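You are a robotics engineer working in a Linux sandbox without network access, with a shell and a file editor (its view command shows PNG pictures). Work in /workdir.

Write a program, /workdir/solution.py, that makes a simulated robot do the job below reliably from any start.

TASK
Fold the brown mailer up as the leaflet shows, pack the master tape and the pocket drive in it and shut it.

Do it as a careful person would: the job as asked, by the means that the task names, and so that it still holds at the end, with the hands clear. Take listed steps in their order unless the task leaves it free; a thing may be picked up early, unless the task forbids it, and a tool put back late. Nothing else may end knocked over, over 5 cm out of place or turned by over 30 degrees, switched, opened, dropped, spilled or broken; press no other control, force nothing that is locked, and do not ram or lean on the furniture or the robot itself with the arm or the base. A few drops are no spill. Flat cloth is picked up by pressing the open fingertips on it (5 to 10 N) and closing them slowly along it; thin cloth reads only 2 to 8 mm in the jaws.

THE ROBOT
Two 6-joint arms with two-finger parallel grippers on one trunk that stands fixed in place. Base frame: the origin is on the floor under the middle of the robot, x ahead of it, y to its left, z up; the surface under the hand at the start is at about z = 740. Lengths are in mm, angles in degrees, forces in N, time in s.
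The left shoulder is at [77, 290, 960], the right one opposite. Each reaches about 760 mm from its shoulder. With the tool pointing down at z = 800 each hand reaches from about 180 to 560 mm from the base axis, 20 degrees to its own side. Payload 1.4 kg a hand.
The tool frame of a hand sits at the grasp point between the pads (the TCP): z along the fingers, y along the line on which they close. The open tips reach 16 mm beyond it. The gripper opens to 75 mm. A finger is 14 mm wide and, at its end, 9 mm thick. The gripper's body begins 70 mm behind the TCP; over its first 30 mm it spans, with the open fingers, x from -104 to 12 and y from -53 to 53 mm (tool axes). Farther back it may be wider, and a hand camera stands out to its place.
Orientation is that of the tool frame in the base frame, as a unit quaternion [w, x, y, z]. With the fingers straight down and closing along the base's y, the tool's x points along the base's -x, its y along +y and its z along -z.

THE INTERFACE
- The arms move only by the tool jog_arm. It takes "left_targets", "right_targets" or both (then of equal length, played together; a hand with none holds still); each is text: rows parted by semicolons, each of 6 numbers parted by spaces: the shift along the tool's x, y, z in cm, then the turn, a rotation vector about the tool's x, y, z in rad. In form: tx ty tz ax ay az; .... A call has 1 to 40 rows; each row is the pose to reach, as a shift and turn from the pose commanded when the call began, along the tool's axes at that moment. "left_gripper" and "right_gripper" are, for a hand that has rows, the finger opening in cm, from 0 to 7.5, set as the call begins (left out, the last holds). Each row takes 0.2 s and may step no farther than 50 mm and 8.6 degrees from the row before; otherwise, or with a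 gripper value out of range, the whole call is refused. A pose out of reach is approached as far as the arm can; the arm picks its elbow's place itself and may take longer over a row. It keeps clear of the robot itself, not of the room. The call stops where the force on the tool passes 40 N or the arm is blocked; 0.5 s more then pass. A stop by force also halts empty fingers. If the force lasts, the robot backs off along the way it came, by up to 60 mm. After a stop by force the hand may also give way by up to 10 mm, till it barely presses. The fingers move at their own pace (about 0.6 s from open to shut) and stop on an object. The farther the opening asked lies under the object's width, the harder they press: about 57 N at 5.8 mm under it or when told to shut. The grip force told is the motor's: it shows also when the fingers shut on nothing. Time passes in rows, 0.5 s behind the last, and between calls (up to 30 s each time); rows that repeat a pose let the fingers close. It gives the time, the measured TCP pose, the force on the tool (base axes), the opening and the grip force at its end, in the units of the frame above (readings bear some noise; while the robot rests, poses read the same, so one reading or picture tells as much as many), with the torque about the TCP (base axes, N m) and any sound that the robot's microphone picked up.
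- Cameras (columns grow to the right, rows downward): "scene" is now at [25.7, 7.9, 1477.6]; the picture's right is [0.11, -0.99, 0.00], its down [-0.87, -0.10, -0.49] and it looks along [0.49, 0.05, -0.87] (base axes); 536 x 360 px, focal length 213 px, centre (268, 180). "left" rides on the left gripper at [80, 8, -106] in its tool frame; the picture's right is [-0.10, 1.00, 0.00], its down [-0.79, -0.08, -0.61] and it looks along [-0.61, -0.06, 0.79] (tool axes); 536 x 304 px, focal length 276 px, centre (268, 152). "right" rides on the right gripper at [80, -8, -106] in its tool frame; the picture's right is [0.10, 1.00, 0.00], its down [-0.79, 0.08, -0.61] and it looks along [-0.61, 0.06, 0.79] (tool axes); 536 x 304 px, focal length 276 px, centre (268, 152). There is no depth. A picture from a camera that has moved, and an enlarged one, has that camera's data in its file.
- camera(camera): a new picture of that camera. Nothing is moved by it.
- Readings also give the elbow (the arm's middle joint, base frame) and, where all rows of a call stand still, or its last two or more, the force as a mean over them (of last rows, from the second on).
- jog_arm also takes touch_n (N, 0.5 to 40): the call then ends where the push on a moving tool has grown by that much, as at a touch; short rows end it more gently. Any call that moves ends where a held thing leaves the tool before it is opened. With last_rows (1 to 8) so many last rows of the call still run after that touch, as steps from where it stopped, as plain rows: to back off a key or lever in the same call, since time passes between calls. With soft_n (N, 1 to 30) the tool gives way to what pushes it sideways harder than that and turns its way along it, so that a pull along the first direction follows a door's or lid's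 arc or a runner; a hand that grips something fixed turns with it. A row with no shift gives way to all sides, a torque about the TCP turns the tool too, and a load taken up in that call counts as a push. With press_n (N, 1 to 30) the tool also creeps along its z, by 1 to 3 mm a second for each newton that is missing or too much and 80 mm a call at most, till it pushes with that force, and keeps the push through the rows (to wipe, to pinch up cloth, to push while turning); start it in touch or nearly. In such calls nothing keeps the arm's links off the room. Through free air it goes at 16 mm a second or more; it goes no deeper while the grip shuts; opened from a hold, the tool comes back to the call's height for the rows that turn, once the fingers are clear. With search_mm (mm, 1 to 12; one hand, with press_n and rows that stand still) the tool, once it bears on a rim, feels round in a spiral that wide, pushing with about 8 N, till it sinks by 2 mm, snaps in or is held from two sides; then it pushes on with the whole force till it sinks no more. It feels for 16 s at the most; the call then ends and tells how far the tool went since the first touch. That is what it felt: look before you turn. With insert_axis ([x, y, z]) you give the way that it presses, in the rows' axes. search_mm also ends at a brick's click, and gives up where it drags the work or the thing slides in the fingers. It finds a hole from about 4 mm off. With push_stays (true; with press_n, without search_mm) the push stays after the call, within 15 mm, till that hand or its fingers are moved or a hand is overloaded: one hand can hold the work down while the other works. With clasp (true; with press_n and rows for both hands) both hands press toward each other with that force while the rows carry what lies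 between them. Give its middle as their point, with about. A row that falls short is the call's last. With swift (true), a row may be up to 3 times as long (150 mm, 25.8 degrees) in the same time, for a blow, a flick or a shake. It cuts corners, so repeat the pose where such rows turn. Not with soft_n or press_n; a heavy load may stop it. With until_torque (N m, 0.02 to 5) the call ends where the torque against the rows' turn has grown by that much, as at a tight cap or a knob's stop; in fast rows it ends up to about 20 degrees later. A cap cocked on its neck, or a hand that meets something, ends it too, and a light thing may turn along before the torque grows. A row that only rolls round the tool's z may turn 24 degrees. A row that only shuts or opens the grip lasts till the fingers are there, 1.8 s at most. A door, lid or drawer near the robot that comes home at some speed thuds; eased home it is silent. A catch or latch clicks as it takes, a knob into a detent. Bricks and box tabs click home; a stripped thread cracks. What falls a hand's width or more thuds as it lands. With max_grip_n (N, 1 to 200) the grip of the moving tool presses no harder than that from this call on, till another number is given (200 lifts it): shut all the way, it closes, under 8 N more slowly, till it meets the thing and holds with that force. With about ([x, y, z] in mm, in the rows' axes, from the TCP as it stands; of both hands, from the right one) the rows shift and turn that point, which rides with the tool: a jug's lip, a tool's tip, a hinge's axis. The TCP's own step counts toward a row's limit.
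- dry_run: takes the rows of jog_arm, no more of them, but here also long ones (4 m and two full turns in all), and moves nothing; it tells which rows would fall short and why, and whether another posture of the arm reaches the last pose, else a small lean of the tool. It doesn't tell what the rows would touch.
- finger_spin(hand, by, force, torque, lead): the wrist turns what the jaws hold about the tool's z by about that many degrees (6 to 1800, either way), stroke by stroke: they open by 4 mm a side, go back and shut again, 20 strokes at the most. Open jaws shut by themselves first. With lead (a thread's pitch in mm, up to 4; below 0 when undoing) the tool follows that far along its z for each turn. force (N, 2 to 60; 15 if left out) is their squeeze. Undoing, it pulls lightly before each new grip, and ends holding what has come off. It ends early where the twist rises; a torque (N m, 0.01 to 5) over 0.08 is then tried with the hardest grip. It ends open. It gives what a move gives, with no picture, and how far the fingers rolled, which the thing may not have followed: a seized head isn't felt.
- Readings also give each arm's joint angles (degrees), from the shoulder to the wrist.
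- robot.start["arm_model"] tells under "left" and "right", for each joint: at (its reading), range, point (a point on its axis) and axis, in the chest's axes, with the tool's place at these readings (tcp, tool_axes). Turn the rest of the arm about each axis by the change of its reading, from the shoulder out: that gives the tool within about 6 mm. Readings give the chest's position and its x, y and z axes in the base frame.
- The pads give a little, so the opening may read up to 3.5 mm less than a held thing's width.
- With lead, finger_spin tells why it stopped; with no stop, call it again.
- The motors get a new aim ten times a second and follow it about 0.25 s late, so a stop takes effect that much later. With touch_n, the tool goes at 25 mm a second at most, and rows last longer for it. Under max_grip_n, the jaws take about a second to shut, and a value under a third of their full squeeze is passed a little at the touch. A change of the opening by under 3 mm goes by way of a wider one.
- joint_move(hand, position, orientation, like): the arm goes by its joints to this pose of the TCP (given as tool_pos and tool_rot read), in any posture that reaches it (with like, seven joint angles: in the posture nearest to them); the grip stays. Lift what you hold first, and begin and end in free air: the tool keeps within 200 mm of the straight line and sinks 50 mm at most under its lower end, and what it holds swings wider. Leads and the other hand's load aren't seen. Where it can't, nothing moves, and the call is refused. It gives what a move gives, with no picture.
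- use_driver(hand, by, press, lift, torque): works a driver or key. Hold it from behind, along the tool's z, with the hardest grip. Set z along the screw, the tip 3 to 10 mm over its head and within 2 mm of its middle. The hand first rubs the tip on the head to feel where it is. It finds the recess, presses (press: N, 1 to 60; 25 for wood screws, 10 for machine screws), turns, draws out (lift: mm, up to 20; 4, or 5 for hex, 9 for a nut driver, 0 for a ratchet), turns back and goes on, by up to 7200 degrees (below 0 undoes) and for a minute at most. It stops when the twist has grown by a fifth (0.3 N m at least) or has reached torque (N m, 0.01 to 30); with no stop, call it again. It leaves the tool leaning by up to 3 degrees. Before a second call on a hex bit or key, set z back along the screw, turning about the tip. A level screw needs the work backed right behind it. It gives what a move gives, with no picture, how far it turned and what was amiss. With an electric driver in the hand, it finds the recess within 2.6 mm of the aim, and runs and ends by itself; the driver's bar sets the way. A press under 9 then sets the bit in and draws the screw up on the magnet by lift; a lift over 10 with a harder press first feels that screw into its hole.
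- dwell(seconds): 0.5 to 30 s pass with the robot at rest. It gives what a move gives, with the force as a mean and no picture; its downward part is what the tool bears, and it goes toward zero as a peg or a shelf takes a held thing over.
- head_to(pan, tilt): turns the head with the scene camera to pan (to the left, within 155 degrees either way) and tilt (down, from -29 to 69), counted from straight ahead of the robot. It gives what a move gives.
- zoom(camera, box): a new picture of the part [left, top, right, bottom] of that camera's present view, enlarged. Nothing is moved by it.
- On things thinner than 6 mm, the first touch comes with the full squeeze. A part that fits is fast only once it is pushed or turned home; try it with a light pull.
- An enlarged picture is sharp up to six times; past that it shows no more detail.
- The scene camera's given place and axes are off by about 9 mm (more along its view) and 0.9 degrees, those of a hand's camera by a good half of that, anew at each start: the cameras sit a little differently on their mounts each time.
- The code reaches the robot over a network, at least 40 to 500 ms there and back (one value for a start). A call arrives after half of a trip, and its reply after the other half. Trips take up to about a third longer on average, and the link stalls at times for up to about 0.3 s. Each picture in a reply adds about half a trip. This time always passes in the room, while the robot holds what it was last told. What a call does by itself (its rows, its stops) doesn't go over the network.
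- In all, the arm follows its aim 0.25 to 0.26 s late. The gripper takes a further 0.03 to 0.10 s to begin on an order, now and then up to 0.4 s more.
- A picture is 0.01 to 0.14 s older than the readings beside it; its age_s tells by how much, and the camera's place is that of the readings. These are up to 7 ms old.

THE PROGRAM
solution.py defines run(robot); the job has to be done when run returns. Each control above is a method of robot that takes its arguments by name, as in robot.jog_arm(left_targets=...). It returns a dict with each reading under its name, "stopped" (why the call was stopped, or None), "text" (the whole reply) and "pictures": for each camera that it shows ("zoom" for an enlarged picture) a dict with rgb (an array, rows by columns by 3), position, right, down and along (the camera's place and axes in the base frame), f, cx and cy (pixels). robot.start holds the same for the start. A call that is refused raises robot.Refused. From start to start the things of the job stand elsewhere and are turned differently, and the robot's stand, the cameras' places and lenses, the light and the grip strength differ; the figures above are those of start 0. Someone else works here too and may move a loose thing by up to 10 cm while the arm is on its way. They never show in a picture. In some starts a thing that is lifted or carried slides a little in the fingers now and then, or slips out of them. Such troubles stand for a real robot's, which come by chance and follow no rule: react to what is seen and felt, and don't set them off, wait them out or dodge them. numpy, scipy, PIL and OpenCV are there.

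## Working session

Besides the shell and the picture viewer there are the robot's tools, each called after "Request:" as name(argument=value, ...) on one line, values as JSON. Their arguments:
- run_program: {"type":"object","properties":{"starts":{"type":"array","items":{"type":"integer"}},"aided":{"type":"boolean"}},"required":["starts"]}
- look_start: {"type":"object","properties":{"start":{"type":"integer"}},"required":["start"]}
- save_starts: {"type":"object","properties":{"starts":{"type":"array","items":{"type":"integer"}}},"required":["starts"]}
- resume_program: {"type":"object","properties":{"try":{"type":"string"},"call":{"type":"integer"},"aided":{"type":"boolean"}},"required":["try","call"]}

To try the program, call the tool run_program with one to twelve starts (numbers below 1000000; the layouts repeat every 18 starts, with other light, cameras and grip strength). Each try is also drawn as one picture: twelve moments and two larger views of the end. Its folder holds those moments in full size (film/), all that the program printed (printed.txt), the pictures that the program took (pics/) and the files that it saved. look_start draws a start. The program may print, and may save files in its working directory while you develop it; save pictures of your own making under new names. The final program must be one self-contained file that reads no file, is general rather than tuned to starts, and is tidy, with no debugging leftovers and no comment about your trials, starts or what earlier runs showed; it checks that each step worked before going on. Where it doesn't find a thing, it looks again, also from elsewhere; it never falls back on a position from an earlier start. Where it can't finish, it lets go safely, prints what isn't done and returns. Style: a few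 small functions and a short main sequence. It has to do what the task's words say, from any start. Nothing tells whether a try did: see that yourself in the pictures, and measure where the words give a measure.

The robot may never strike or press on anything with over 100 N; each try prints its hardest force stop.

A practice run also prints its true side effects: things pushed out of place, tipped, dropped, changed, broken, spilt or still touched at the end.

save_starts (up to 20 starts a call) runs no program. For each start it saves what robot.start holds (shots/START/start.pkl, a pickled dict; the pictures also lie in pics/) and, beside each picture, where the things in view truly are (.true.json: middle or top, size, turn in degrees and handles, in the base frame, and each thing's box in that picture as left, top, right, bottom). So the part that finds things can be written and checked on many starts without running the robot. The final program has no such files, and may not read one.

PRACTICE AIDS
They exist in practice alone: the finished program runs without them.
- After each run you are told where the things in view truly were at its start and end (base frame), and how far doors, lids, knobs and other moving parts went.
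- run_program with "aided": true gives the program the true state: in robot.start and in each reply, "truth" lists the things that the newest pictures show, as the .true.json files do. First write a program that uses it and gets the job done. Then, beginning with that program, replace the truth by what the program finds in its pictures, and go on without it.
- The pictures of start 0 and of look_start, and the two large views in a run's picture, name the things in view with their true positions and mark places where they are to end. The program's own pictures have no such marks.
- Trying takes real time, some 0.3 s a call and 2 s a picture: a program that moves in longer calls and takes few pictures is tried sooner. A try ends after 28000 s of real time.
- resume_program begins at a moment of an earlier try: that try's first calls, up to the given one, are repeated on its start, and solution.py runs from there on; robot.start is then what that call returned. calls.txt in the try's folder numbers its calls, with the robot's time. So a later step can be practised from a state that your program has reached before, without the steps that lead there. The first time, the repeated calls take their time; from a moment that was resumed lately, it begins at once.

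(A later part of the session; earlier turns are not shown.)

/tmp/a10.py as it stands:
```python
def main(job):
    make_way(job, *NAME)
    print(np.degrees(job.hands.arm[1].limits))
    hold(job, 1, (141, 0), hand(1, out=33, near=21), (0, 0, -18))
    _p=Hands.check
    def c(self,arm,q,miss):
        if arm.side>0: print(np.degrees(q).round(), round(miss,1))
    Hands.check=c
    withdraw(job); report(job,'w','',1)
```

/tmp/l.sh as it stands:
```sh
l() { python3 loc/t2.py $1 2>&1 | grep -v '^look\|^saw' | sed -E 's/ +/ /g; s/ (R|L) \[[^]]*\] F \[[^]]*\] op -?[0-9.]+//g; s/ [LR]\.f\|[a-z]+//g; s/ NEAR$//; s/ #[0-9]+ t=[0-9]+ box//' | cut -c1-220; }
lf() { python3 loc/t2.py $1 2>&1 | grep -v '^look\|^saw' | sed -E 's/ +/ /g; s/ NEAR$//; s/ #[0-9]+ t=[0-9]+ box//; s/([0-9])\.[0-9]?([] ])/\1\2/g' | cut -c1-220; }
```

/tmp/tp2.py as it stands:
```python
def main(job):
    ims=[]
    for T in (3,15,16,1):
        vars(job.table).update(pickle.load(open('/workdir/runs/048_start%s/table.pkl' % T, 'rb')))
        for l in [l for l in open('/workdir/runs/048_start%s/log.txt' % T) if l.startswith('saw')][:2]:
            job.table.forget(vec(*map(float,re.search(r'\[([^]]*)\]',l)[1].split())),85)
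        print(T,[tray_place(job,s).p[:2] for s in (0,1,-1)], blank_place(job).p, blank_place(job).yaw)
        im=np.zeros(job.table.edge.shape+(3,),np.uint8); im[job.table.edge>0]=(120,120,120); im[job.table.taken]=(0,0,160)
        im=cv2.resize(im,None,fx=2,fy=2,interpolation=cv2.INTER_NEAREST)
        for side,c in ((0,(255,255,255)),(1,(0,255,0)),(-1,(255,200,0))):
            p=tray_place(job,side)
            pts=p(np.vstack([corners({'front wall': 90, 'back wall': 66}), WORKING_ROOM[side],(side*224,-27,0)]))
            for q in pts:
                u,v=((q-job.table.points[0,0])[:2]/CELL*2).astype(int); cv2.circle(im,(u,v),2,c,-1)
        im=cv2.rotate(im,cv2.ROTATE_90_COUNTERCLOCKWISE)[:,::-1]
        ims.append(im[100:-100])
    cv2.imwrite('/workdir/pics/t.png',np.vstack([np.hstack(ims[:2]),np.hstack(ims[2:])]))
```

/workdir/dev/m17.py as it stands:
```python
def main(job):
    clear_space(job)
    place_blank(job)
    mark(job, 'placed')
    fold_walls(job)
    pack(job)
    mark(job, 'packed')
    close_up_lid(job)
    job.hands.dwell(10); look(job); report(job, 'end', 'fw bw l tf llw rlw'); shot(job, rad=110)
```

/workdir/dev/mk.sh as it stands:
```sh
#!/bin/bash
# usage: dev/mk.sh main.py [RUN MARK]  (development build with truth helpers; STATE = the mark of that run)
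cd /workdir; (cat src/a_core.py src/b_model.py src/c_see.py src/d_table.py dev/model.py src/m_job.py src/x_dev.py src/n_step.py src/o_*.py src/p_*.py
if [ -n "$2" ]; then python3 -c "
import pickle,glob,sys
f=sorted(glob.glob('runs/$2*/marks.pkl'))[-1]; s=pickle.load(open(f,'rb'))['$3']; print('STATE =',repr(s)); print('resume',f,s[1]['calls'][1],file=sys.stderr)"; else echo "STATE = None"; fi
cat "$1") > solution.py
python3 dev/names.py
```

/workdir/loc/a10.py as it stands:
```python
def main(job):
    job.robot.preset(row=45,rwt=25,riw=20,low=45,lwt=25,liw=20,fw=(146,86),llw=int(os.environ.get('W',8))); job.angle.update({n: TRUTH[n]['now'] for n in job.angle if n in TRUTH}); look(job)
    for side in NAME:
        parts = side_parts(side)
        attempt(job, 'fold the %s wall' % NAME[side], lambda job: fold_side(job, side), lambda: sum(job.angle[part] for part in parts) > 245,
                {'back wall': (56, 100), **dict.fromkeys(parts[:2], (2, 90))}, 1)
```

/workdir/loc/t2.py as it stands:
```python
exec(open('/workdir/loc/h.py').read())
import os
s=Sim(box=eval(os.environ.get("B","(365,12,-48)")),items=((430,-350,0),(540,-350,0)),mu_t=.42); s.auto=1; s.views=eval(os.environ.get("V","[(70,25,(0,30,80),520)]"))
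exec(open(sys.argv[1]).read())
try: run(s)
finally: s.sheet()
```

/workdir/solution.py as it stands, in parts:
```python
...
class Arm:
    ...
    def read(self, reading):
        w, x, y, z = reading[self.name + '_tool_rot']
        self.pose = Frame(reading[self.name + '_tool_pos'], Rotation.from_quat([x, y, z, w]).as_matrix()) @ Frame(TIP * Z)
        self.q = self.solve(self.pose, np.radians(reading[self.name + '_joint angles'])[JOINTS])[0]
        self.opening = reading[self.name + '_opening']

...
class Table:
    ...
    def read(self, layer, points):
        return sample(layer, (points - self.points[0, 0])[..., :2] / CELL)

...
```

```bash
cd /workdir; sed -i 's/\[tray_place(job,s).p\[:2\] for s in (0,1,-1)\]/[(tray_place(job,*s).p[:2], round(tray_place(job,*s).yaw)) for s in ((0,0),(1,0),(1,1),(-1,0),(-1,-1))]/; s/p=tray_place(job,side)/p=tray_place(job,side,side)/' /tmp/tp2.py; M=ears python3 loc/t2.py /tmp/tp2.py; . /tmp/l.sh; T=15 M=ears lf loc/a10.py | cut -c1-200
```

```text
3 [(array([386.,  25.]), -90), (array([381.,  65.]), -90), (array([386.,  70.]), -90), (array([381., -20.]), -90), (array([381., -20.]), -90)] [367.1  14.3 740. ] -47.0
15 [(array([381.,  25.]), -90), (array([386.,  30.]), -90), (array([411.,  55.]), -76), (array([381.,  25.]), -90), (array([381.,  25.]), -90)] [402.1  49.3 740. ] -47.0
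16 [(array([386.,  25.]), -90), (array([386.,  25.]), -90), (array([386.,  25.]), -90), (array([386.,  25.]), -90), (array([386.,  25.]), -90)] [344.2 -11.9 740. ] -35.0
1 [(array([386.,  25.]), -90), (array([386.,  25.]), -90), (array([386.,  25.]), -90), (array([386.,  25.]), -90), (array([386.,  25.]), -90)] [329.2   3.1 740. ] -35.0
DONE
carried [408 48 744] -78/2 L [-23 -54 42] F [-0 0 -0] op 2 NEAR L.f|fw
held [407 44 742] -77/0 fw=86 bw=85 l=4 L [-54 56 96] F [ -0 -0 -14] op 2 NEAR L.body|llw:8 L.f|fw L.f|l L.f|llw L.f|tf
roll 63 23 [406 45 742] -78/0 row=50 rwt=25 riw=19 fw=86 bw=84 l=5 llw=0 R [161 -13 96] F [-2 1 -2 ] op 61 NEAR L.body|llw:8 L.f|l L.f|llw L.f|tf R.f|riw
roll 90 71 [407 45 742] -77/0 row=90 rwt=48 riw=19 fw=86 bw=84 l=4 llw=-0 R [77 -9 77] F [-1 1 -5] op 62 NEAR L.body|llw:7 L.body|tf:14 L.f|l L.f|llw L.f|tf R.f|riw
roll 90 152 [407 45 742] -77/0 row=89 rwt=93 riw=58 fw=86 bw=84 l=4 llw=-0 R [ 87 -11 33] F [ 2 1 -5] op 62 NEAR L.body|llw:7 L.body|tf:14 L.f|l L.f|llw L.f|tf R.f|riw
deep [407 45 742] -77/0 row=88 rwt=90 riw=58 fw=86 bw=84 R [ 72 -11 26] F [ 1 1 -1] op 46 NEAR L.body|llw:7 L.body|tf:14 L.f|l L.f|llw L.f|tf R.f|riw
 TEXT#33 sound: click
shut [407 45 742] -77/0 row=90 rwt=90 riw=90 fw=86 bw=84 R [ 79 -10 25] F [-0 0 -1] op 9 NEAR L.body|llw:7 L.body|tf:13 L.f|l L.f|llw L.f|tf R.f|rfe R.f|riw R.f|row R.f|rwt
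carried [387 24 742] -89/1 L [-25 -46 40] F [ 0 -0 0] op 2 NEAR L.body|llw:7 L.body|tf:13 L.f|fw L.f|l L.f|llw L.f|tf
held [390 25 742] -89/0 fw=88 bw=86 l=3 R [57 60 96] F [ 0 -0 -14] op 2 NEAR L.f|fw R.body|rlw:8 R.f|l R.f|rlw R.f|tf
flatten [392 25 743] -91/1 llw=-5 l=6 bw=84 L [-103 63 124] F [ 0 2 -1] op -0 NEAR L.f|llw R.body|rlw:7 R.body|tf:12 R.f|l R.f|rlw R.f|tf
flat [390 24 742] -90/0 llw=-1 l=4 bw=85 L [-147 8 139] F [-0 -0 1] op -0 NEAR L.f|llw R.body|rlw:7 R.body|tf:11 R.f|l R.f|rlw R.f|tf
roll 63 23 [386 21 742] -90/0 low=50 lwt=27 liw=20 fw=86 bw=84 l=4 llw=-0 L [-158 -13 95] F [ 2 1 -2] op 61 NEAR L.f|liw R.body|rlw:5 R.body|tf:9 R.f|l R.f|rlw R.f|tf
roll 90 71 [386 21 742] -90/0 low=90 lwt=49 liw=19 fw=86 bw=84 l=4 llw=-0 L [-76 -10 76] F [ 1 2 -6] op 62 NEAR L.f|liw R.body|rlw:5 R.body|tf:9 R.f|l R.f|rlw R.f|tf
roll 90 152 [387 21 742] -90/0 low=89 lwt=92 liw=61 fw=86 bw=84 l=4 llw=-0 L [-87 -12 31] F [-2 1 -5] op 62 NEAR L.f|liw R.body|rlw:5 R.body|tf:9 R.f|l R.f|rlw R.f|tf
deep [387 22 742] -90/0 low=88 lwt=86 liw=59 fw=86 bw=84 L [-70 -10 27] F [-1 1 -1] op 46 NEAR L.f|liw R.body|rlw:5 R.body|tf:9 R.f|l R.f|rlw R.f|tf
 TEXT#69 sound: click
shut [387 20 742] -90/0 low=90 lwt=90 liw=90 fw=86 bw=84 L [-78 -8 27] F [ 0 0 -2] op 9 NEAR L.f|liw L.f|low L.f|lwt R.body|rlw:5 R.body|tf:8 R.f|l R.f|rlw R.f|tf
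DONE
```

View /workdir/pics/t.png

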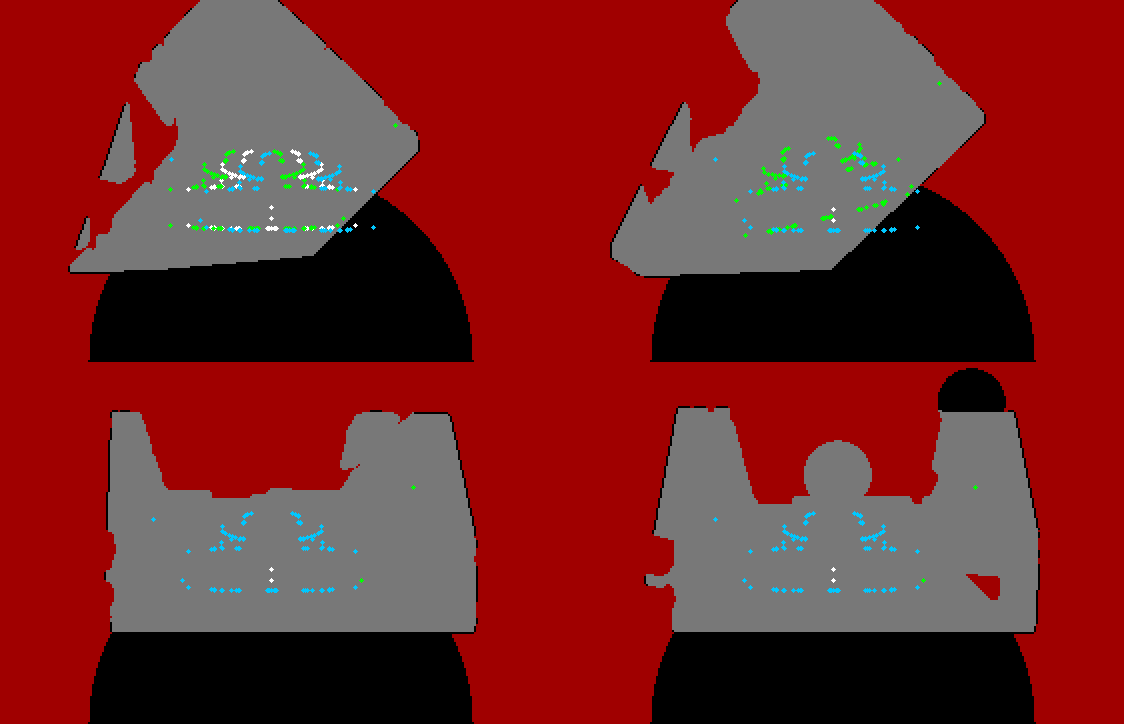

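```bash
cd /workdir; dev/mk.sh dev/m17.py; python3 -c "import ast;ast.parse(open('solution.py').read())"; rm -rf dev/src054; cp -r src dev/src054
```

```text
undefined: none
```

Request:
run_program(starts=[37,38,39,41,43,44,45,47,49,51,52,138], aided=true)

```text
start 37: the program ran to its end; ended at 1043 s after 396 calls; force stops 0; side effects: none; picture: runs/054_start37/film.png
truly, at the start (base frame, mm): brown mailer middle [296.0, 113.0, 742.0], turned 178.0 degrees; master tape middle [210.0, -247.0, 748.0], turned 146.0 degrees; brown mailer inside top [296.0, 109.0, 743.0], turned 178.0 degrees; pocket drive middle [340.0, -332.0, 748.0], turned -95.0 degrees; brown mailer tuck flap middle [287.0, -126.0, 742.0], turned to 0.0 degrees (shut 90.0, open 0.0); brown mailer back wall middle [293.0, 31.0, 742.0], turned to -0.1 degrees (shut 90.0, open 0.0); brown mailer right back ear middle [191.0, 36.0, 742.0], turned to -0.0 degrees (shut 90.0, open 0.0); brown mailer right outer wall middle [182.0, 117.0, 742.0], turned to -0.0 degrees (shut 90.0, open 0.0); brown mailer lid middle [290.0, -49.0, 742.0], turned to -0.0 degrees (shut 90.0, open 0.0); brown mailer right lid wing middle [196.0, -46.0, 742.0], turned to 0.0 degrees (shut 90.0, open 0.0); brown mailer front wall middle [299.0, 195.0, 742.0], turned to -0.0 degrees (shut 90.0, open 0.0); brown mailer left back ear middle [396.0, 29.0, 742.0], turned to -0.0 degrees (shut 90.0, open 0.0); brown mailer right front ear middle [197.0, 197.0, 742.0], turned to -0.0 degrees (shut 90.0, open 0.0); brown mailer left lid wing middle [384.0, -53.0, 742.0], turned to -0.0 degrees (shut 90.0, open 0.0); brown mailer left outer wall middle [410.0, 109.0, 742.0], turned to -0.0 degrees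 (shut 90.0, open 0.0); brown mailer left front ear middle [402.0, 190.0, 742.0], turned to -0.0 degrees (shut 90.0, open 0.0)
truly, at the end (base frame, mm): brown mailer middle [309.0, -210.0, 741.0], turned -145.0 degrees; master tape middle [350.0, -209.0, 767.0], turned -145.0 degrees; brown mailer inside top [311.0, -213.0, 743.0], turned -145.0 degrees; pocket drive middle [349.0, -215.0, 751.0], turned -145.0 degrees; brown mailer tuck flap middle [340.0, -254.0, 918.0], turned to 59.3 degrees (shut 90.0, open 0.0); brown mailer right lid wing middle [273.0, -289.0, 855.0], turned to 83.0 degrees (shut 90.0, open 0.0); brown mailer lid middle [347.0, -265.0, 851.0], turned to -1.2 degrees (shut 90.0, open 0.0); brown mailer left lid wing middle [391.0, -208.0, 855.0], turned to 97.8 degrees (shut 90.0, open 0.0); brown mailer right wall top middle [243.0, -255.0, 803.0], turned to 80.8 degrees (shut 90.0, open 0.0); brown mailer back wall middle [340.0, -255.0, 772.0], turned to 82.4 degrees (shut 90.0, open 0.0); brown mailer right back ear middle [262.0, -282.0, 773.0], turned to 89.4 degrees (shut 90.0, open 0.0); brown mailer right inner wall middle [246.0, -253.0, 774.0], turned to 98.4 degrees (shut 90.0, open 0.0); brown mailer right outer wall middle [240.0, -257.0, 772.0], turned to 89.5 degrees (shut 90.0, open 0.0); brown mailer left wall top middle [375.0, -164.0, 803.0], turned to 80.4 degrees (shut 90.0, open 0.0); brown mailer right front ear middle [225.0, -230.0, 772.0], turned to 89.4 degrees (shut 90.0, open 0.0); brown mailer front wall middle [278.0, -165.0, 772.0], turned to 85.5 degrees (shut 90.0, open 0.0)
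truly, parts that move: brown mailer tuck flap turns from 90 (shut) to 0 (open) degrees: 0 at the start, -4.2 to 126 on the way, 59.3 at the end; brown mailer back wall turns from 90 (shut) to 0 (open) degrees: -0.1 at the start, -0.1 to 91.3 on the way, 82.4 at the end; brown mailer right back ear turns from 90 (shut) to 0 (open) degrees: -0 at the start, -0.5 to 142 on the way, 89.4 at the end; brown mailer right outer wall turns from 90 (shut) to 0 (open) degrees: -0 at the start, -0.1 to 90.4 on the way, 89.5 at the end; brown mailer lid turns from 90 (shut) to 0 (open) degrees: -0 at the start, -4.7 to 9.2 on the way, -1.2 at the end; brown mailer right lid wing turns from 90 (shut) to 0 (open) degrees: 0 at the start, -0.2 to 166.5 on the way, 83 at the end; brown mailer front wall turns from 90 (shut) to 0 (open) degrees: -0 at the start, -0 to 144.8 on the way, 85.5 at the end; brown mailer left back ear turns from 90 (shut) to 0 (open) degrees: -0 at the start, -0.4 to 147.6 on the way, 89.4 at the end

start 38: the program ran to its end; ended at 1089 s after 445 calls; force stops 0; side effects: none; picture: runs/054_start38/film.png
truly, at the start (base frame, mm): brown mailer middle [425.0, 170.0, 742.0], turned -146.0 degrees; master tape middle [354.0, -300.0, 748.0], turned 8.0 degrees; brown mailer inside top [427.0, 167.0, 743.0], turned -146.0 degrees; pocket drive middle [643.0, -224.0, 748.0], turned -132.0 degrees; brown mailer right outer wall middle [330.0, 107.0, 742.0], turned to -0.0 degrees (shut 90.0, open 0.0); brown mailer right wall top middle [302.0, 88.0, 742.0], turned to -0.0 degrees (shut 90.0, open 0.0); brown mailer right inner wall middle [274.0, 70.0, 742.0], turned to -0.0 degrees (shut 90.0, open 0.0); brown mailer right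 front ear middle [295.0, 180.0, 742.0], turned to -0.0 degrees (shut 90.0, open 0.0); brown mailer right back ear middle [384.0, 47.0, 742.0], turned to -0.0 degrees (shut 90.0, open 0.0); brown mailer front wall middle [379.0, 238.0, 742.0], turned to -0.0 degrees (shut 90.0, open 0.0); brown mailer back wall middle [470.0, 102.0, 742.0], turned to -0.1 degrees (shut 90.0, open 0.0); brown mailer right lid wing middle [437.0, -17.0, 742.0], turned to -0.0 degrees (shut 90.0, open 0.0); brown mailer lid middle [515.0, 35.0, 742.0], turned to -0.0 degrees (shut 90.0, open 0.0); brown mailer left outer wall middle [519.0, 234.0, 742.0], turned to -0.0 degrees (shut 90.0, open 0.0); brown mailer left front ear middle [465.0, 294.0, 742.0], turned to -0.0 degrees (shut 90.0, open 0.0); brown mailer left back ear middle [555.0, 160.0, 742.0], turned to -0.0 degrees (shut 90.0, open 0.0)
truly, at the end (base frame, mm): brown mailer middle [283.0, -16.0, 741.0], turned -76.0 degrees; master tape middle [302.0, -7.0, 751.0], turned 105.0 degrees; brown mailer inside top [287.0, -15.0, 743.0], turned -76.0 degrees; pocket drive middle [310.0, -8.0, 768.0], turned -75.0 degrees; brown mailer right lid wing middle [335.0, -74.0, 852.0], turned to 99.9 degrees (shut 90.0, open 0.0); brown mailer right wall top middle [302.0, -94.0, 803.0], turned to 80.9 degrees (shut 90.0, open 0.0); brown mailer left lid wing middle [302.0, 59.0, 852.0], turned to 100.0 degrees (shut 90.0, open 0.0); brown mailer right front ear middle [272.0, -102.0, 772.0], turned to 89.4 degrees (shut 90.0, open 0.0); brown mailer right outer wall middle [303.0, -97.0, 772.0], turned to 89.5 degrees (shut 90.0, open 0.0); brown mailer right inner wall middle [301.0, -91.0, 774.0], turned to 98.3 degrees (shut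 90.0, open 0.0); brown mailer left wall top middle [264.0, 62.0, 803.0], turned to 79.0 degrees (shut 90.0, open 0.0); brown mailer right back ear middle [334.0, -86.0, 773.0], turned to 89.4 degrees (shut 90.0, open 0.0); brown mailer left back ear middle [296.0, 69.0, 773.0], turned to 89.4 degrees (shut 90.0, open 0.0); brown mailer tuck flap middle [317.0, -8.0, 915.0], turned to 58.6 degrees (shut 90.0, open 0.0); brown mailer left outer wall middle [263.0, 65.0, 772.0], turned to 89.6 degrees (shut 90.0, open 0.0); brown mailer left inner wall middle [265.0, 58.0, 774.0], turned to 100.1 degrees (shut 90.0, open 0.0)
truly, parts that move: brown mailer right outer wall turns from 90 (shut) to 0 (open) degrees: -0 at the start, -0.1 to 90.4 on the way, 89.5 at the end; brown mailer right wall top turns from 90 (shut) to 0 (open) degrees: -0 at the start, -0 to 98.1 on the way, 80.9 at the end; brown mailer right inner wall turns from 90 (shut) to 0 (open) degrees: -0 at the start, -0 to 112.5 on the way, 98.3 at the end; brown mailer right front ear turns from 90 (shut) to 0 (open) degrees: -0 at the start, -20.9 to 169.3 on the way, 89.4 at the end; brown mailer right back ear turns from 90 (shut) to 0 (open) degrees: -0 at the start, -0.5 to 142.4 on the way, 89.4 at the end; brown mailer front wall turns from 90 (shut) to 0 (open) degrees: -0 at the start, -0 to 145.8 on the way, 85.2 at the end; brown mailer back wall turns from 90 (shut) to 0 (open) degrees: -0.1 at the start, -0.1 to 91.3 on the way, 82.5 at the end; brown mailer right lid wing turns from 90 (shut) to 0 (open) degrees: -0 at the start, -0.3 to 172 on the way, 99.9 at the end

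start 39: the program ran to its end; ended at 1090 s after 498 calls; force stops 0; side effects: none; picture: runs/054_start39/film.png
truly, at the start (base frame, mm): brown mailer middle [311.0, 96.0, 742.0], turned 54.0 degrees; master tape middle [423.0, -136.0, 748.0], turned -99.0 degrees; brown mailer inside top [308.0, 98.0, 743.0], turned 54.0 degrees; pocket drive middle [606.0, 62.0, 748.0], turned -12.0 degrees; brown mailer left front ear middle [315.0, -35.0, 742.0], turned to -0.0 degrees (shut 90.0, open 0.0); brown mailer left wall top middle [223.0, -24.0, 742.0], turned to -0.0 degrees (shut 90.0, open 0.0); brown mailer left inner wall middle [204.0, -50.0, 742.0], turned to -0.0 degrees (shut 90.0, open 0.0); brown mailer right back ear middle [306.0, 226.0, 742.0], turned to -0.0 degrees (shut 90.0, open 0.0); brown mailer left outer wall middle [243.0, 4.0, 742.0], turned to -0.0 degrees (shut 90.0, open 0.0); brown mailer right outer wall middle [378.0, 188.0, 742.0], turned to -0.0 degrees (shut 90.0, open 0.0); brown mailer right wall top middle [398.0, 215.0, 742.0], turned to -0.0 degrees (shut 90.0, open 0.0); brown mailer right inner wall middle [418.0, 241.0, 742.0], turned to -0.0 degrees (shut 90.0, open 0.0); brown mailer front wall middle [377.0, 47.0, 742.0], turned to -0.0 degrees (shut 90.0, open 0.0); brown mailer back wall middle [245.0, 144.0, 742.0], turned to -0.1 degrees (shut 90.0, open 0.0); brown mailer right lid wing middle [235.0, 268.0, 742.0], turned to -0.0 degrees (shut 90.0, open 0.0); brown mailer right front ear middle [436.0, 131.0, 742.0], turned to 0.0 degrees (shut 90.0, open 0.0)
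truly, at the end (base frame, mm): brown mailer middle [396.0, 9.0, 741.0], turned -93.0 degrees; brown mailer inside top [400.0, 9.0, 743.0], turned -93.0 degrees; brown mailer left wall top middle [399.0, 90.0, 803.0], turned to 74.5 degrees (shut 90.0, open 0.0); brown mailer left front ear middle [366.0, 91.0, 773.0], turned to 89.5 degrees (shut 90.0, open 0.0); brown mailer left outer wall middle [400.0, 93.0, 772.0], turned to 89.7 degrees (shut 90.0, open 0.0); brown mailer left inner wall middle [399.0, 86.0, 775.0], turned to 104.6 degrees (shut 90.0, open 0.0); brown mailer right wall top middle [392.0, -71.0, 803.0], turned to 80.5 degrees (shut 90.0, open 0.0); brown mailer left lid wing middle [400.0, 78.0, 778.0], turned to 97.9 degrees (shut 90.0, open 0.0); mailer leaflet middle [460.0, 471.0, 873.0], turned -42.0 degrees; brown mailer left back ear middle [428.0, 88.0, 770.0], turned to 89.5 degrees (shut 90.0, open 0.0); brown mailer right front ear middle [359.0, -69.0, 773.0], turned to 89.9 degrees (shut 90.0, open 0.0); brown mailer right outer wall middle [392.0, -74.0, 772.0], turned to 89.6 degrees (shut 90.0, open 0.0); brown mailer right inner wall middle [392.0, -67.0, 774.0], turned to 98.7 degrees (shut 90.0, open 0.0); brown mailer right lid wing middle [394.0, -59.0, 778.0], turned to 98.2 degrees (shut 90.0, open 0.0); brown mailer right back ear middle [420.0, -72.0, 770.0], turned to 89.5 degrees (shut 90.0, open 0.0); brown mailer lid middle [396.0, 9.0, 800.0], turned to 91.4 degrees (shut 90.0, open 0.0)
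truly, parts that move: brown mailer left front ear turns from 90 (shut) to 0 (open) degrees: -0 at the start, -18.6 to 169.4 on the way, 89.5 at the end; brown mailer left wall top turns from 90 (shut) to 0 (open) degrees: -0 at the start, -0 to 85 on the way, 74.5 at the end; brown mailer left inner wall turns from 90 (shut) to 0 (open) degrees: -0 at the start, -0 to 112 on the way, 104.6 at the end; brown mailer right back ear turns from 90 (shut) to 0 (open) degrees: -0 at the start, -0.7 to 134 on the way, 89.5 at the end; brown mailer left outer wall turns from 90 (shut) to 0 (open) degrees: -0 at the start, -0.1 to 90.6 on the way, 89.7 at the end; brown mailer right outer wall turns from 90 (shut) to 0 (open) degrees: -0 at the start, -0.1 to 90.4 on the way, 89.6 at the end; brown mailer right wall top turns from 90 (shut) to 0 (open) degrees: -0 at the start, -0.2 to 97.3 on the way, 80.5 at the end; brown mailer right inner wall turns from 90 (shut) to 0 (open) degrees: -0 at the start, -0 to 111.7 on the way, 98.7 at the end

start 41: the program ran to its end; ended at 851 s after 402 calls; force stops 0; side effects: none; picture: runs/054_start41/film.png
truly, at the start (base frame, mm): brown mailer middle [426.0, 34.0, 741.0], turned -124.0 degrees; master tape middle [277.0, -155.0, 750.0], turned 156.0 degrees; brown mailer inside top [429.0, 31.0, 743.0], turned -124.0 degrees; pocket drive middle [412.0, -221.0, 748.0], turned 120.0 degrees; green synth lead middle [328.0, 512.0, 743.0]; green plug middle [423.0, 491.0, 746.0], turned -90.0 degrees; green plug middle [423.0, 533.0, 746.0], turned -90.0 degrees; red plug middle [423.0, 580.0, 746.0], turned -90.0 degrees; red synth lead middle [328.0, 601.0, 743.0]; red plug middle [423.0,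 622.0, 746.0], turned -90.0 degrees; brown mailer right inner wall middle [324.0, -115.0, 741.0], turned to -0.0 degrees (shut 90.0, open 0.0); brown mailer right wall top middle [343.0, -88.0, 742.0], turned to -0.0 degrees (shut 90.0, open 0.0); white plug middle [424.0, 669.0, 746.0], turned -90.0 degrees; brown mailer right back ear middle [435.0, -96.0, 741.0], turned to 0.0 degrees (shut 90.0, open 0.0); brown mailer right outer wall middle [362.0, -60.0, 742.0], turned to 0.0 degrees (shut 90.0, open 0.0); brown mailer right lid wing middle [507.0, -136.0, 741.0], turned to 0.0 degrees (shut 90.0, open 0.0)
truly, at the end (base frame, mm): brown mailer middle [387.0, 11.0, 741.0], turned -92.0 degrees; brown mailer inside top [391.0, 11.0, 743.0], turned -92.0 degrees; brown mailer left wall top middle [390.0, 91.0, 803.0], turned to 78.0 degrees (shut 90.0, open 0.0); brown mailer left front ear middle [357.0, 92.0, 773.0], turned to 89.9 degrees (shut 90.0, open 0.0); brown mailer right wall top middle [384.0, -69.0, 803.0], turned to 79.0 degrees (shut 90.0, open 0.0); brown mailer left outer wall middle [390.0, 95.0, 772.0], turned to 89.7 degrees (shut 90.0, open 0.0); brown mailer left inner wall middle [390.0, 88.0, 774.0], turned to 101.1 degrees (shut 90.0, open 0.0); brown mailer left lid wing middle [392.0, 79.0, 778.0], turned to 100.2 degrees (shut 90.0, open 0.0); brown mailer right front ear middle [350.0, -67.0, 773.0], turned to 89.9 degrees (shut 90.0, open 0.0); brown mailer right outer wall middle [384.0, -72.0, 772.0], turned to 89.6 degrees (shut 90.0, open 0.0); brown mailer left back ear middle [419.0, 90.0, 770.0], turned to 89.5 degrees (shut 90.0, open 0.0); brown mailer right inner wall middle [384.0, -65.0, 774.0], turned to 100.2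 degrees (shut 90.0, open 0.0); brown mailer right lid wing middle [386.0, -58.0, 778.0], turned to 97.3 degrees (shut 90.0, open 0.0); brown mailer right back ear middle [412.0, -70.0, 770.0], turned to 89.5 degrees (shut 90.0, open 0.0); brown mailer lid middle [388.0, 11.0, 800.0], turned to 92.3 degrees (shut 90.0, open 0.0); green synth lead middle [328.0, 512.0, 743.0]
truly, parts that move: brown mailer right inner wall turns from 90 (shut) to 0 (open) degrees: -0 at the start, -0.1 to 112.1 on the way, 100.2 at the end; brown mailer right wall top turns from 90 (shut) to 0 (open) degrees: -0 at the start, -0.3 to 95.1 on the way, 79 at the end; brown mailer right back ear turns from 90 (shut) to 0 (open) degrees: 0 at the start, -1 to 145.7 on the way, 89.5 at the end; brown mailer right outer wall turns from 90 (shut) to 0 (open) degrees: 0 at the start, 0 to 90.4 on the way, 89.6 at the end; brown mailer right lid wing turns from 90 (shut) to 0 (open) degrees: 0 at the start, -0.2 to 167.4 on the way, 97.3 at the end; brown mailer left front ear turns from 90 (shut) to 0 (open) degrees: -0 at the start, -16.7 to 169.1 on the way, 89.9 at the end; brown mailer front wall turns from 90 (shut) to 0 (open) degrees: -0 at the start, -0 to 144.2 on the way, 81.8 at the end; brown mailer left wall top turns from 90 (shut) to 0 (open) degrees: 0 at the start, 0 to 90.6 on the way, 78 at the end

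start 43: the program ran to its end; ended at 841 s after 377 calls; force stops 0; side effects: none; picture: runs/054_start43/film.png
truly, at the start (base frame, mm): brown mailer middle [436.0, 99.0, 742.0], turned 4.0 degrees; master tape middle [427.0, -185.0, 748.0], turned 63.0 degrees; brown mailer inside top [436.0, 103.0, 743.0], turned 4.0 degrees; pocket drive middle [292.0, -99.0, 748.0], turned -133.0 degrees; brown mailer left back ear middle [328.0, 172.0, 742.0], turned to -0.0 degrees (shut 90.0, open 0.0); brown mailer back wall middle [430.0, 181.0, 742.0], turned to -0.0 degrees (shut 90.0, open 0.0); brown mailer left lid wing middle [330.0, 254.0, 742.0], turned to -0.0 degrees (shut 90.0, open 0.0); brown mailer left outer wall middle [322.0, 90.0, 742.0], turned to -0.0 degrees (shut 90.0, open 0.0); brown mailer left wall top middle [289.0, 88.0, 742.0], turned to -0.0 degrees (shut 90.0, open 0.0); brown mailer lid middle [424.0, 261.0, 742.0], turned to 0.0 degrees (shut 90.0, open 0.0); brown mailer left inner wall middle [256.0, 85.0, 742.0], turned to -0.0 degrees (shut 90.0, open 0.0); brown mailer left front ear middle [340.0, 11.0, 742.0], turned to -0.0 degrees (shut 90.0, open 0.0); brown mailer tuck flap middle [418.0, 337.0, 741.0], turned to 0.0 degrees (shut 90.0, open 0.0); brown mailer right back ear middle [532.0, 187.0, 742.0], turned to -0.0 degrees (shut 90.0, open 0.0); brown mailer front wall middle [442.0, 18.0, 742.0], turned to -0.0 degrees (shut 90.0, open 0.0); brown mailer right lid wing middle [518.0, 268.0, 742.0], turned to -0.0 degrees (shut 90.0, open 0.0)
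truly, at the end (base frame, mm): brown mailer middle [385.0, 13.0, 741.0], turned -93.0 degrees; brown mailer inside top [389.0, 13.0, 743.0], turned -93.0 degrees; brown mailer left wall top middle [390.0, 93.0, 803.0], turned to 79.2 degrees (shut 90.0, open 0.0); brown mailer left front ear middle [357.0, 95.0, 773.0], turned to 89.8 degrees (shut 90.0, open 0.0); brown mailer left outer wall middle [390.0, 96.0, 772.0], turned to 89.6 degrees (shut 90.0, open 0.0); brown mailer left inner wall middle [390.0, 89.0, 774.0], turned to 100.0 degrees (shut 90.0, open 0.0); brown mailer left lid wing middle [391.0, 81.0, 778.0], turned to 98.6 degrees (shut 90.0, open 0.0); brown mailer right wall top middle [381.0, -67.0, 803.0], turned to 79.3 degrees (shut 90.0, open 0.0); brown mailer left back ear middle [418.0, 91.0, 770.0], turned to 89.5 degrees (shut 90.0, open 0.0); brown mailer right front ear middle [348.0, -65.0, 773.0], turned to 89.8 degrees (shut 90.0, open 0.0); green synth lead middle [328.0, 462.0, 743.0]; brown mailer right outer wall middle [381.0, -70.0, 772.0], turned to 89.6 degrees (shut 90.0, open 0.0); brown mailer right inner wall middle [381.0, -63.0, 774.0], turned to 99.9 degrees (shut 90.0, open 0.0); green plug middle [423.0, 441.0, 746.0], turned -90.0 degrees; brown mailer right lid wing middle [383.0, -55.0, 778.0], turned to 99.9 degrees (shut 90.0, open 0.0); brown mailer right back ear middle [409.0, -69.0, 770.0], turned to 89.5 degrees (shut 90.0, open 0.0)
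truly, parts that move: brown mailer left back ear turns from 90 (shut) to 0 (open) degrees: -0 at the start, -0.2 to 149.7 on the way, 89.5 at the end; brown mailer back wall turns from 90 (shut) to 0 (open) degrees: -0 at the start, -0 to 91.6 on the way, 91.2 at the end; brown mailer left lid wing turns from 90 (shut) to 0 (open) degrees: -0 at the start, -21.3 to 172 on the way, 98.6 at the end; brown mailer left outer wall turns from 90 (shut) to 0 (open) degrees: -0 at the start, -0.2 to 90.6 on the way, 89.6 at the end; brown mailer left wall top turns from 90 (shut) to 0 (open) degrees: -0 at the start, -0 to 93.9 on the way, 79.2 at the end; brown mailer lid turns from 90 (shut) to 0 (open) degrees: 0 at the start, -4.4 to 91.4 on the way, 91.4 at the end; brown mailer left inner wall turns from 90 (shut) to 0 (open) degrees: -0 at the start, -0 to 112.4 on the way, 100 at the end; brown mailer left front ear turns from 90 (shut) to 0 (open) degrees: -0 at the start, -16.6 to 163.4 on the way, 89.8 at the end

start 44: the program ran to its end; ended at 836 s after 395 calls; force stops 0; side effects: none; picture: runs/054_start44/film.png
truly, at the start (base frame, mm): brown mailer middle [328.0, -68.0, 741.0], turned -126.0 degrees; master tape middle [487.0, -168.0, 751.0], turned -102.0 degrees; brown mailer inside top [331.0, -70.0, 743.0], turned -126.0 degrees; pocket drive middle [380.0, -296.0, 750.0], turned 22.0 degrees; brown mailer front wall middle [261.0, -20.0, 741.0], turned to 0.0 degrees (shut 90.0, open 0.0); brown mailer left front ear middle [322.0, 63.0, 741.0], turned to -0.0 degrees (shut 90.0, open 0.0); brown mailer right front ear middle [203.0, -104.0, 741.0], turned to -0.0 degrees (shut 90.0, open 0.0); brown mailer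 left outer wall middle [394.0, 25.0, 741.0], turned to 0.0 degrees (shut 90.0, open 0.0); brown mailer right lid wing middle [405.0, -239.0, 741.0], turned to -0.0 degrees (shut 90.0, open 0.0); brown mailer right outer wall middle [262.0, -160.0, 741.0], turned to -0.0 degrees (shut 90.0, open 0.0); brown mailer left wall top middle [414.0, 53.0, 741.0], turned to 0.0 degrees (shut 90.0, open 0.0); brown mailer back wall middle [395.0, -115.0, 741.0], turned to -0.0 degrees (shut 90.0, open 0.0); brown mailer right back ear middle [334.0, -198.0, 741.0], turned to -0.0 degrees (shut 90.0, open 0.0); brown mailer right wall top middle [242.0, -188.0, 741.0], turned to -0.0 degrees (shut 90.0, open 0.0); brown mailer left back ear middle [453.0, -31.0, 741.0], turned to 0.0 degrees (shut 90.0, open 0.0); brown mailer left inner wall middle [433.0, 79.0, 741.0], turned to 0.0 degrees (shut 90.0, open 0.0)
truly, at the end (base frame, mm): brown mailer middle [385.0, 19.0, 741.0], turned -90.0 degrees; master tape middle [384.0, 26.0, 767.0], turned -92.0 degrees; brown mailer inside top [389.0, 19.0, 743.0], turned -90.0 degrees; brown mailer left wall top middle [384.0, 99.0, 803.0], turned to 75.5 degrees (shut 90.0, open 0.0); green plug middle [373.0, 391.0, 746.0], turned -90.0 degrees; green synth lead middle [278.0, 412.0, 743.0]; brown mailer left front ear middle [355.0, 99.0, 771.0], turned to 89.7 degrees (shut 90.0, open 0.0); brown mailer left outer wall middle [384.0, 103.0, 772.0], turned to 89.7 degrees (shut 90.0, open 0.0); brown mailer left inner wall middle [384.0, 96.0, 775.0], turned to 103.6 degrees (shut 90.0, open 0.0); brown mailer left lid wing middle [386.0, 87.0, 778.0], turned to 100.2 degrees (shut 90.0, open 0.0); green plug middle [373.0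, 433.0, 746.0], turned -90.0 degrees; brown mailer right wall top middle [386.0, -61.0, 803.0], turned to 79.2 degrees (shut 90.0, open 0.0); brown mailer left back ear middle [413.0, 100.0, 770.0], turned to 89.5 degrees (shut 90.0, open 0.0); brown mailer right outer wall middle [386.0, -64.0, 772.0], turned to 89.6 degrees (shut 90.0, open 0.0); brown mailer right inner wall middle [386.0, -57.0, 774.0], turned to 100.0 degrees (shut 90.0, open 0.0); brown mailer right lid wing middle [387.0, -50.0, 778.0], turned to 98.0 degrees (shut 90.0, open 0.0)
truly, parts that move: brown mailer front wall turns from 90 (shut) to 0 (open) degrees: 0 at the start, 0 to 144.9 on the way, 89.6 at the end; brown mailer left front ear turns from 90 (shut) to 0 (open) degrees: -0 at the start, -18.5 to 169.1 on the way, 89.7 at the end; brown mailer right front ear turns from 90 (shut) to 0 (open) degrees: -0 at the start, -18.5 to 169.2 on the way, 89.7 at the end; brown mailer left outer wall turns from 90 (shut) to 0 (open) degrees: 0 at the start, -0.1 to 90.7 on the way, 89.7 at the end; brown mailer right lid wing turns from 90 (shut) to 0 (open) degrees: -0 at the start, -0.5 to 172 on the way, 98 at the end; brown mailer right outer wall turns from 90 (shut) to 0 (open) degrees: -0 at the start, -0.1 to 90.4 on the way, 89.6 at the end; brown mailer left wall top turns from 90 (shut) to 0 (open) degrees: 0 at the start, -0.1 to 86.2 on the way, 75.5 at the end; brown mailer back wall turns from 90 (shut) to 0 (open) degrees: -0 at the start, -0 to 91.3 on the way, 90.9 at the end

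start 45: the program ran to its end; ended at 900 s after 403 calls; force stops 0; side effects: none; picture: runs/054_start45/film.png
truly, at the start (base frame, mm): brown mailer middle [417.0, 43.0, 742.0], turned -104.0 degrees; master tape middle [460.0, -287.0, 748.0], turned -110.0 degrees; brown mailer inside top [421.0, 42.0, 743.0], turned -104.0 degrees; pocket drive middle [560.0, -127.0, 750.0], turned 159.0 degrees; brown mailer right inner wall middle [373.0, -133.0, 742.0], turned to -0.0 degrees (shut 90.0, open 0.0); green synth lead middle [378.0, 512.0, 743.0]; brown mailer right wall top middle [381.0, -101.0, 742.0], turned to -0.0 degrees (shut 90.0, open 0.0); brown mailer right front ear middle [314.0, -37.0, 742.0], turned to -0.0 degrees (shut 90.0, open 0.0); brown mailer right outer wall middle [389.0, -68.0, 742.0], turned to -0.0 degrees (shut 90.0, open 0.0); red synth lead middle [378.0, 601.0, 743.0]; green plug middle [473.0, 491.0, 746.0], turned -90.0 degrees; brown mailer right back ear middle [470.0, -76.0, 742.0], turned to -0.0 degrees (shut 90.0, open 0.0); green plug middle [473.0, 533.0, 746.0], turned -90.0 degrees; brown mailer front wall middle [338.0, 63.0, 742.0], turned to 0.0 degrees (shut 90.0, open 0.0); red plug middle [473.0, 580.0, 746.0], turned -90.0 degrees; red plug middle [473.0, 622.0, 746.0], turned -90.0 degrees
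truly, at the end (base frame, mm): brown mailer middle [389.0, 13.0, 741.0], turned -88.0 degrees; brown mailer inside top [393.0, 13.0, 743.0], turned -88.0 degrees; pocket drive middle [392.0, 17.0, 768.0], turned -90.0 degrees; brown mailer left wall top middle [385.0, 93.0, 803.0], turned to 79.9 degrees (shut 90.0, open 0.0); brown mailer left front ear middle [356.0, 92.0, 771.0], turned to 89.7 degrees (shut 90.0, open 0.0); brown mailer left outer wall middle [385.0, 96.0, 772.0], turned to 89.6 degrees (shut 90.0, open 0.0); brown mailer left inner wall middle [385.0, 89.0, 774.0], turned to 99.3 degrees (shut 90.0, open 0.0); brown mailer right wall top middle [392.0, -67.0, 803.0], turned to 80.2 degrees (shut 90.0, open 0.0); brown mailer left lid wing middle [387.0, 81.0, 778.0], turned to 101.2 degrees (shut 90.0, open 0.0); brown mailer left back ear middle [413.0, 94.0, 770.0], turned to 89.5 degrees (shut 90.0, open 0.0); brown mailer right front ear middle [363.0, -68.0, 771.0], turned to 89.8 degrees (shut 90.0, open 0.0); brown mailer right outer wall middle [392.0, -70.0, 772.0], turned to 89.6 degrees (shut 90.0, open 0.0); brown mailer right inner wall middle [392.0, -63.0, 774.0], turned to 99.0 degrees (shut 90.0, open 0.0); brown mailer right lid wing middle [393.0, -55.0, 778.0], turned to 100.2 degrees (shut 90.0, open 0.0); brown mailer right back ear middle [420.0, -66.0, 770.0], turned to 89.5 degrees (shut 90.0, open 0.0); brown mailer lid middle [389.0, 13.0, 800.0], turned to 91.6 degrees (shut 90.0, open 0.0)
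truly, parts that move: brown mailer right inner wall turns from 90 (shut) to 0 (open) degrees: -0 at the start, -0.1 to 111.2 on the way, 99 at the end; brown mailer right wall top turns from 90 (shut) to 0 (open) degrees: -0 at the start, -0.3 to 97.3 on the way, 80.2 at the end; brown mailer right front ear turns from 90 (shut) to 0 (open) degrees: -0 at the start, -18.5 to 170.4 on the way, 89.8 at the end; brown mailer right outer wall turns from 90 (shut) to 0 (open) degrees: -0 at the start, -0.1 to 90.4 on the way, 89.6 at the end; brown mailer right back ear turns from 90 (shut) to 0 (open) degrees: -0 at the start, -0.1 to 146.7 on the way, 89.5 at the end; brown mailer front wall turns from 90 (shut) to 0 (open) degrees: 0 at the start, 0 to 145 on the way, 89.4 at the end; brown mailer left front ear turns from 90 (shut) to 0 (open) degrees: 0 at the start, -18.5 to 169.5 on the way, 89.7 at the end; brown mailer left inner wall turns from 90 (shut) to 0 (open) degrees: -0 at the start, -0 to 111.5 on the way, 99.3 at the end

start 47: the program ran to its end; ended at 882 s after 404 calls; force stops 0; side effects: none; picture: runs/054_start47/film.png
truly, at the start (base frame, mm): brown mailer middle [358.0, 9.0, 742.0], turned -103.0 degrees; master tape middle [479.0, -209.0, 748.0], turned -95.0 degrees; brown mailer inside top [362.0, 8.0, 743.0], turned -103.0 degrees; pocket drive middle [378.0, -212.0, 750.0], turned 63.0 degrees; green synth lead middle [378.0, 462.0, 743.0]; red synth lead middle [378.0, 551.0, 743.0]; green plug middle [473.0, 483.0, 746.0], turned -90.0 degrees; green plug middle [473.0, 441.0, 746.0], turned -90.0 degrees; red plug middle [473.0, 530.0, 746.0], turned -90.0 degrees; red plug middle [473.0, 572.0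, 746.0], turned -90.0 degrees; white plug middle [474.0, 619.0, 746.0], turned -90.0 degrees; brown mailer right inner wall middle [319.0, -168.0, 742.0], turned to -0.0 degrees (shut 90.0, open 0.0); brown mailer right wall top middle [326.0, -135.0, 742.0], turned to -0.0 degrees (shut 90.0, open 0.0); brown mailer right outer wall middle [333.0, -102.0, 742.0], turned to 0.0 degrees (shut 90.0, open 0.0); brown mailer right back ear middle [414.0, -109.0, 741.0], turned to 0.0 degrees (shut 90.0, open 0.0); brown mailer right front ear middle [257.0, -74.0, 742.0], turned to -0.0 degrees (shut 90.0, open 0.0)
truly, at the end (base frame, mm): brown mailer middle [381.0, 25.0, 741.0], turned -91.0 degrees; brown mailer left wall top middle [381.0, 106.0, 803.0], turned to 80.0 degrees (shut 90.0, open 0.0); brown mailer left front ear middle [352.0, 106.0, 771.0], turned to 89.8 degrees (shut 90.0, open 0.0); brown mailer left outer wall middle [381.0, 109.0, 772.0], turned to 89.6 degrees (shut 90.0, open 0.0); brown mailer left inner wall middle [381.0, 102.0, 774.0], turned to 99.2 degrees (shut 90.0, open 0.0); brown mailer left lid wing middle [383.0, 94.0, 778.0], turned to 98.6 degrees (shut 90.0, open 0.0); brown mailer right wall top middle [380.0, -55.0, 803.0], turned to 80.7 degrees (shut 90.0, open 0.0); brown mailer left back ear middle [410.0, 105.0, 770.0], turned to 89.5 degrees (shut 90.0, open 0.0); brown mailer right outer wall middle [380.0, -58.0, 772.0], turned to 89.6 degrees (shut 90.0, open 0.0); green synth lead middle [378.0, 462.0, 743.0]; brown mailer right inner wall middle [380.0, -51.0, 774.0], turned to 98.5 degrees (shut 90.0, open 0.0); brown mailer right lid wing middle [382.0, -44.0, 778.0], turned to 96.5 degrees (shut 90.0, open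 0.0); brown mailer right back ear middle [408.0, -55.0, 770.0], turned to 89.5 degrees (shut 90.0, open 0.0); brown mailer lid middle [381.0, 25.0, 800.0], turned to 92.0 degrees (shut 90.0, open 0.0); brown mailer front wall middle [329.0, 26.0, 772.0], turned to 89.8 degrees (shut 90.0, open 0.0); brown mailer tuck flap middle [332.0, 26.0, 771.0], turned to 87.6 degrees (shut 90.0, open 0.0)
truly, parts that move: brown mailer right inner wall turns from 90 (shut) to 0 (open) degrees: -0 at the start, -0 to 112 on the way, 98.5 at the end; brown mailer right wall top turns from 90 (shut) to 0 (open) degrees: -0 at the start, -0.2 to 98.2 on the way, 80.7 at the end; brown mailer right outer wall turns from 90 (shut) to 0 (open) degrees: 0 at the start, 0 to 90.4 on the way, 89.6 at the end; brown mailer right back ear turns from 90 (shut) to 0 (open) degrees: 0 at the start, -0.5 to 147.5 on the way, 89.5 at the end; brown mailer right front ear turns from 90 (shut) to 0 (open) degrees: -0 at the start, -21.8 to 170 on the way, 89.8 at the end; brown mailer left inner wall turns from 90 (shut) to 0 (open) degrees: -0 at the start, -0 to 111.5 on the way, 99.2 at the end; brown mailer left wall top turns from 90 (shut) to 0 (open) degrees: -0 at the start, -0 to 96.8 on the way, 80 at the end; brown mailer left front ear turns from 90 (shut) to 0 (open) degrees: -0 at the start, -21.8 to 169.9 on the way, 89.8 at the end

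start 49: the program ran to its end; ended at 894 s after 377 calls; force stops 0; side effects: none; picture: runs/054_start49/film.png
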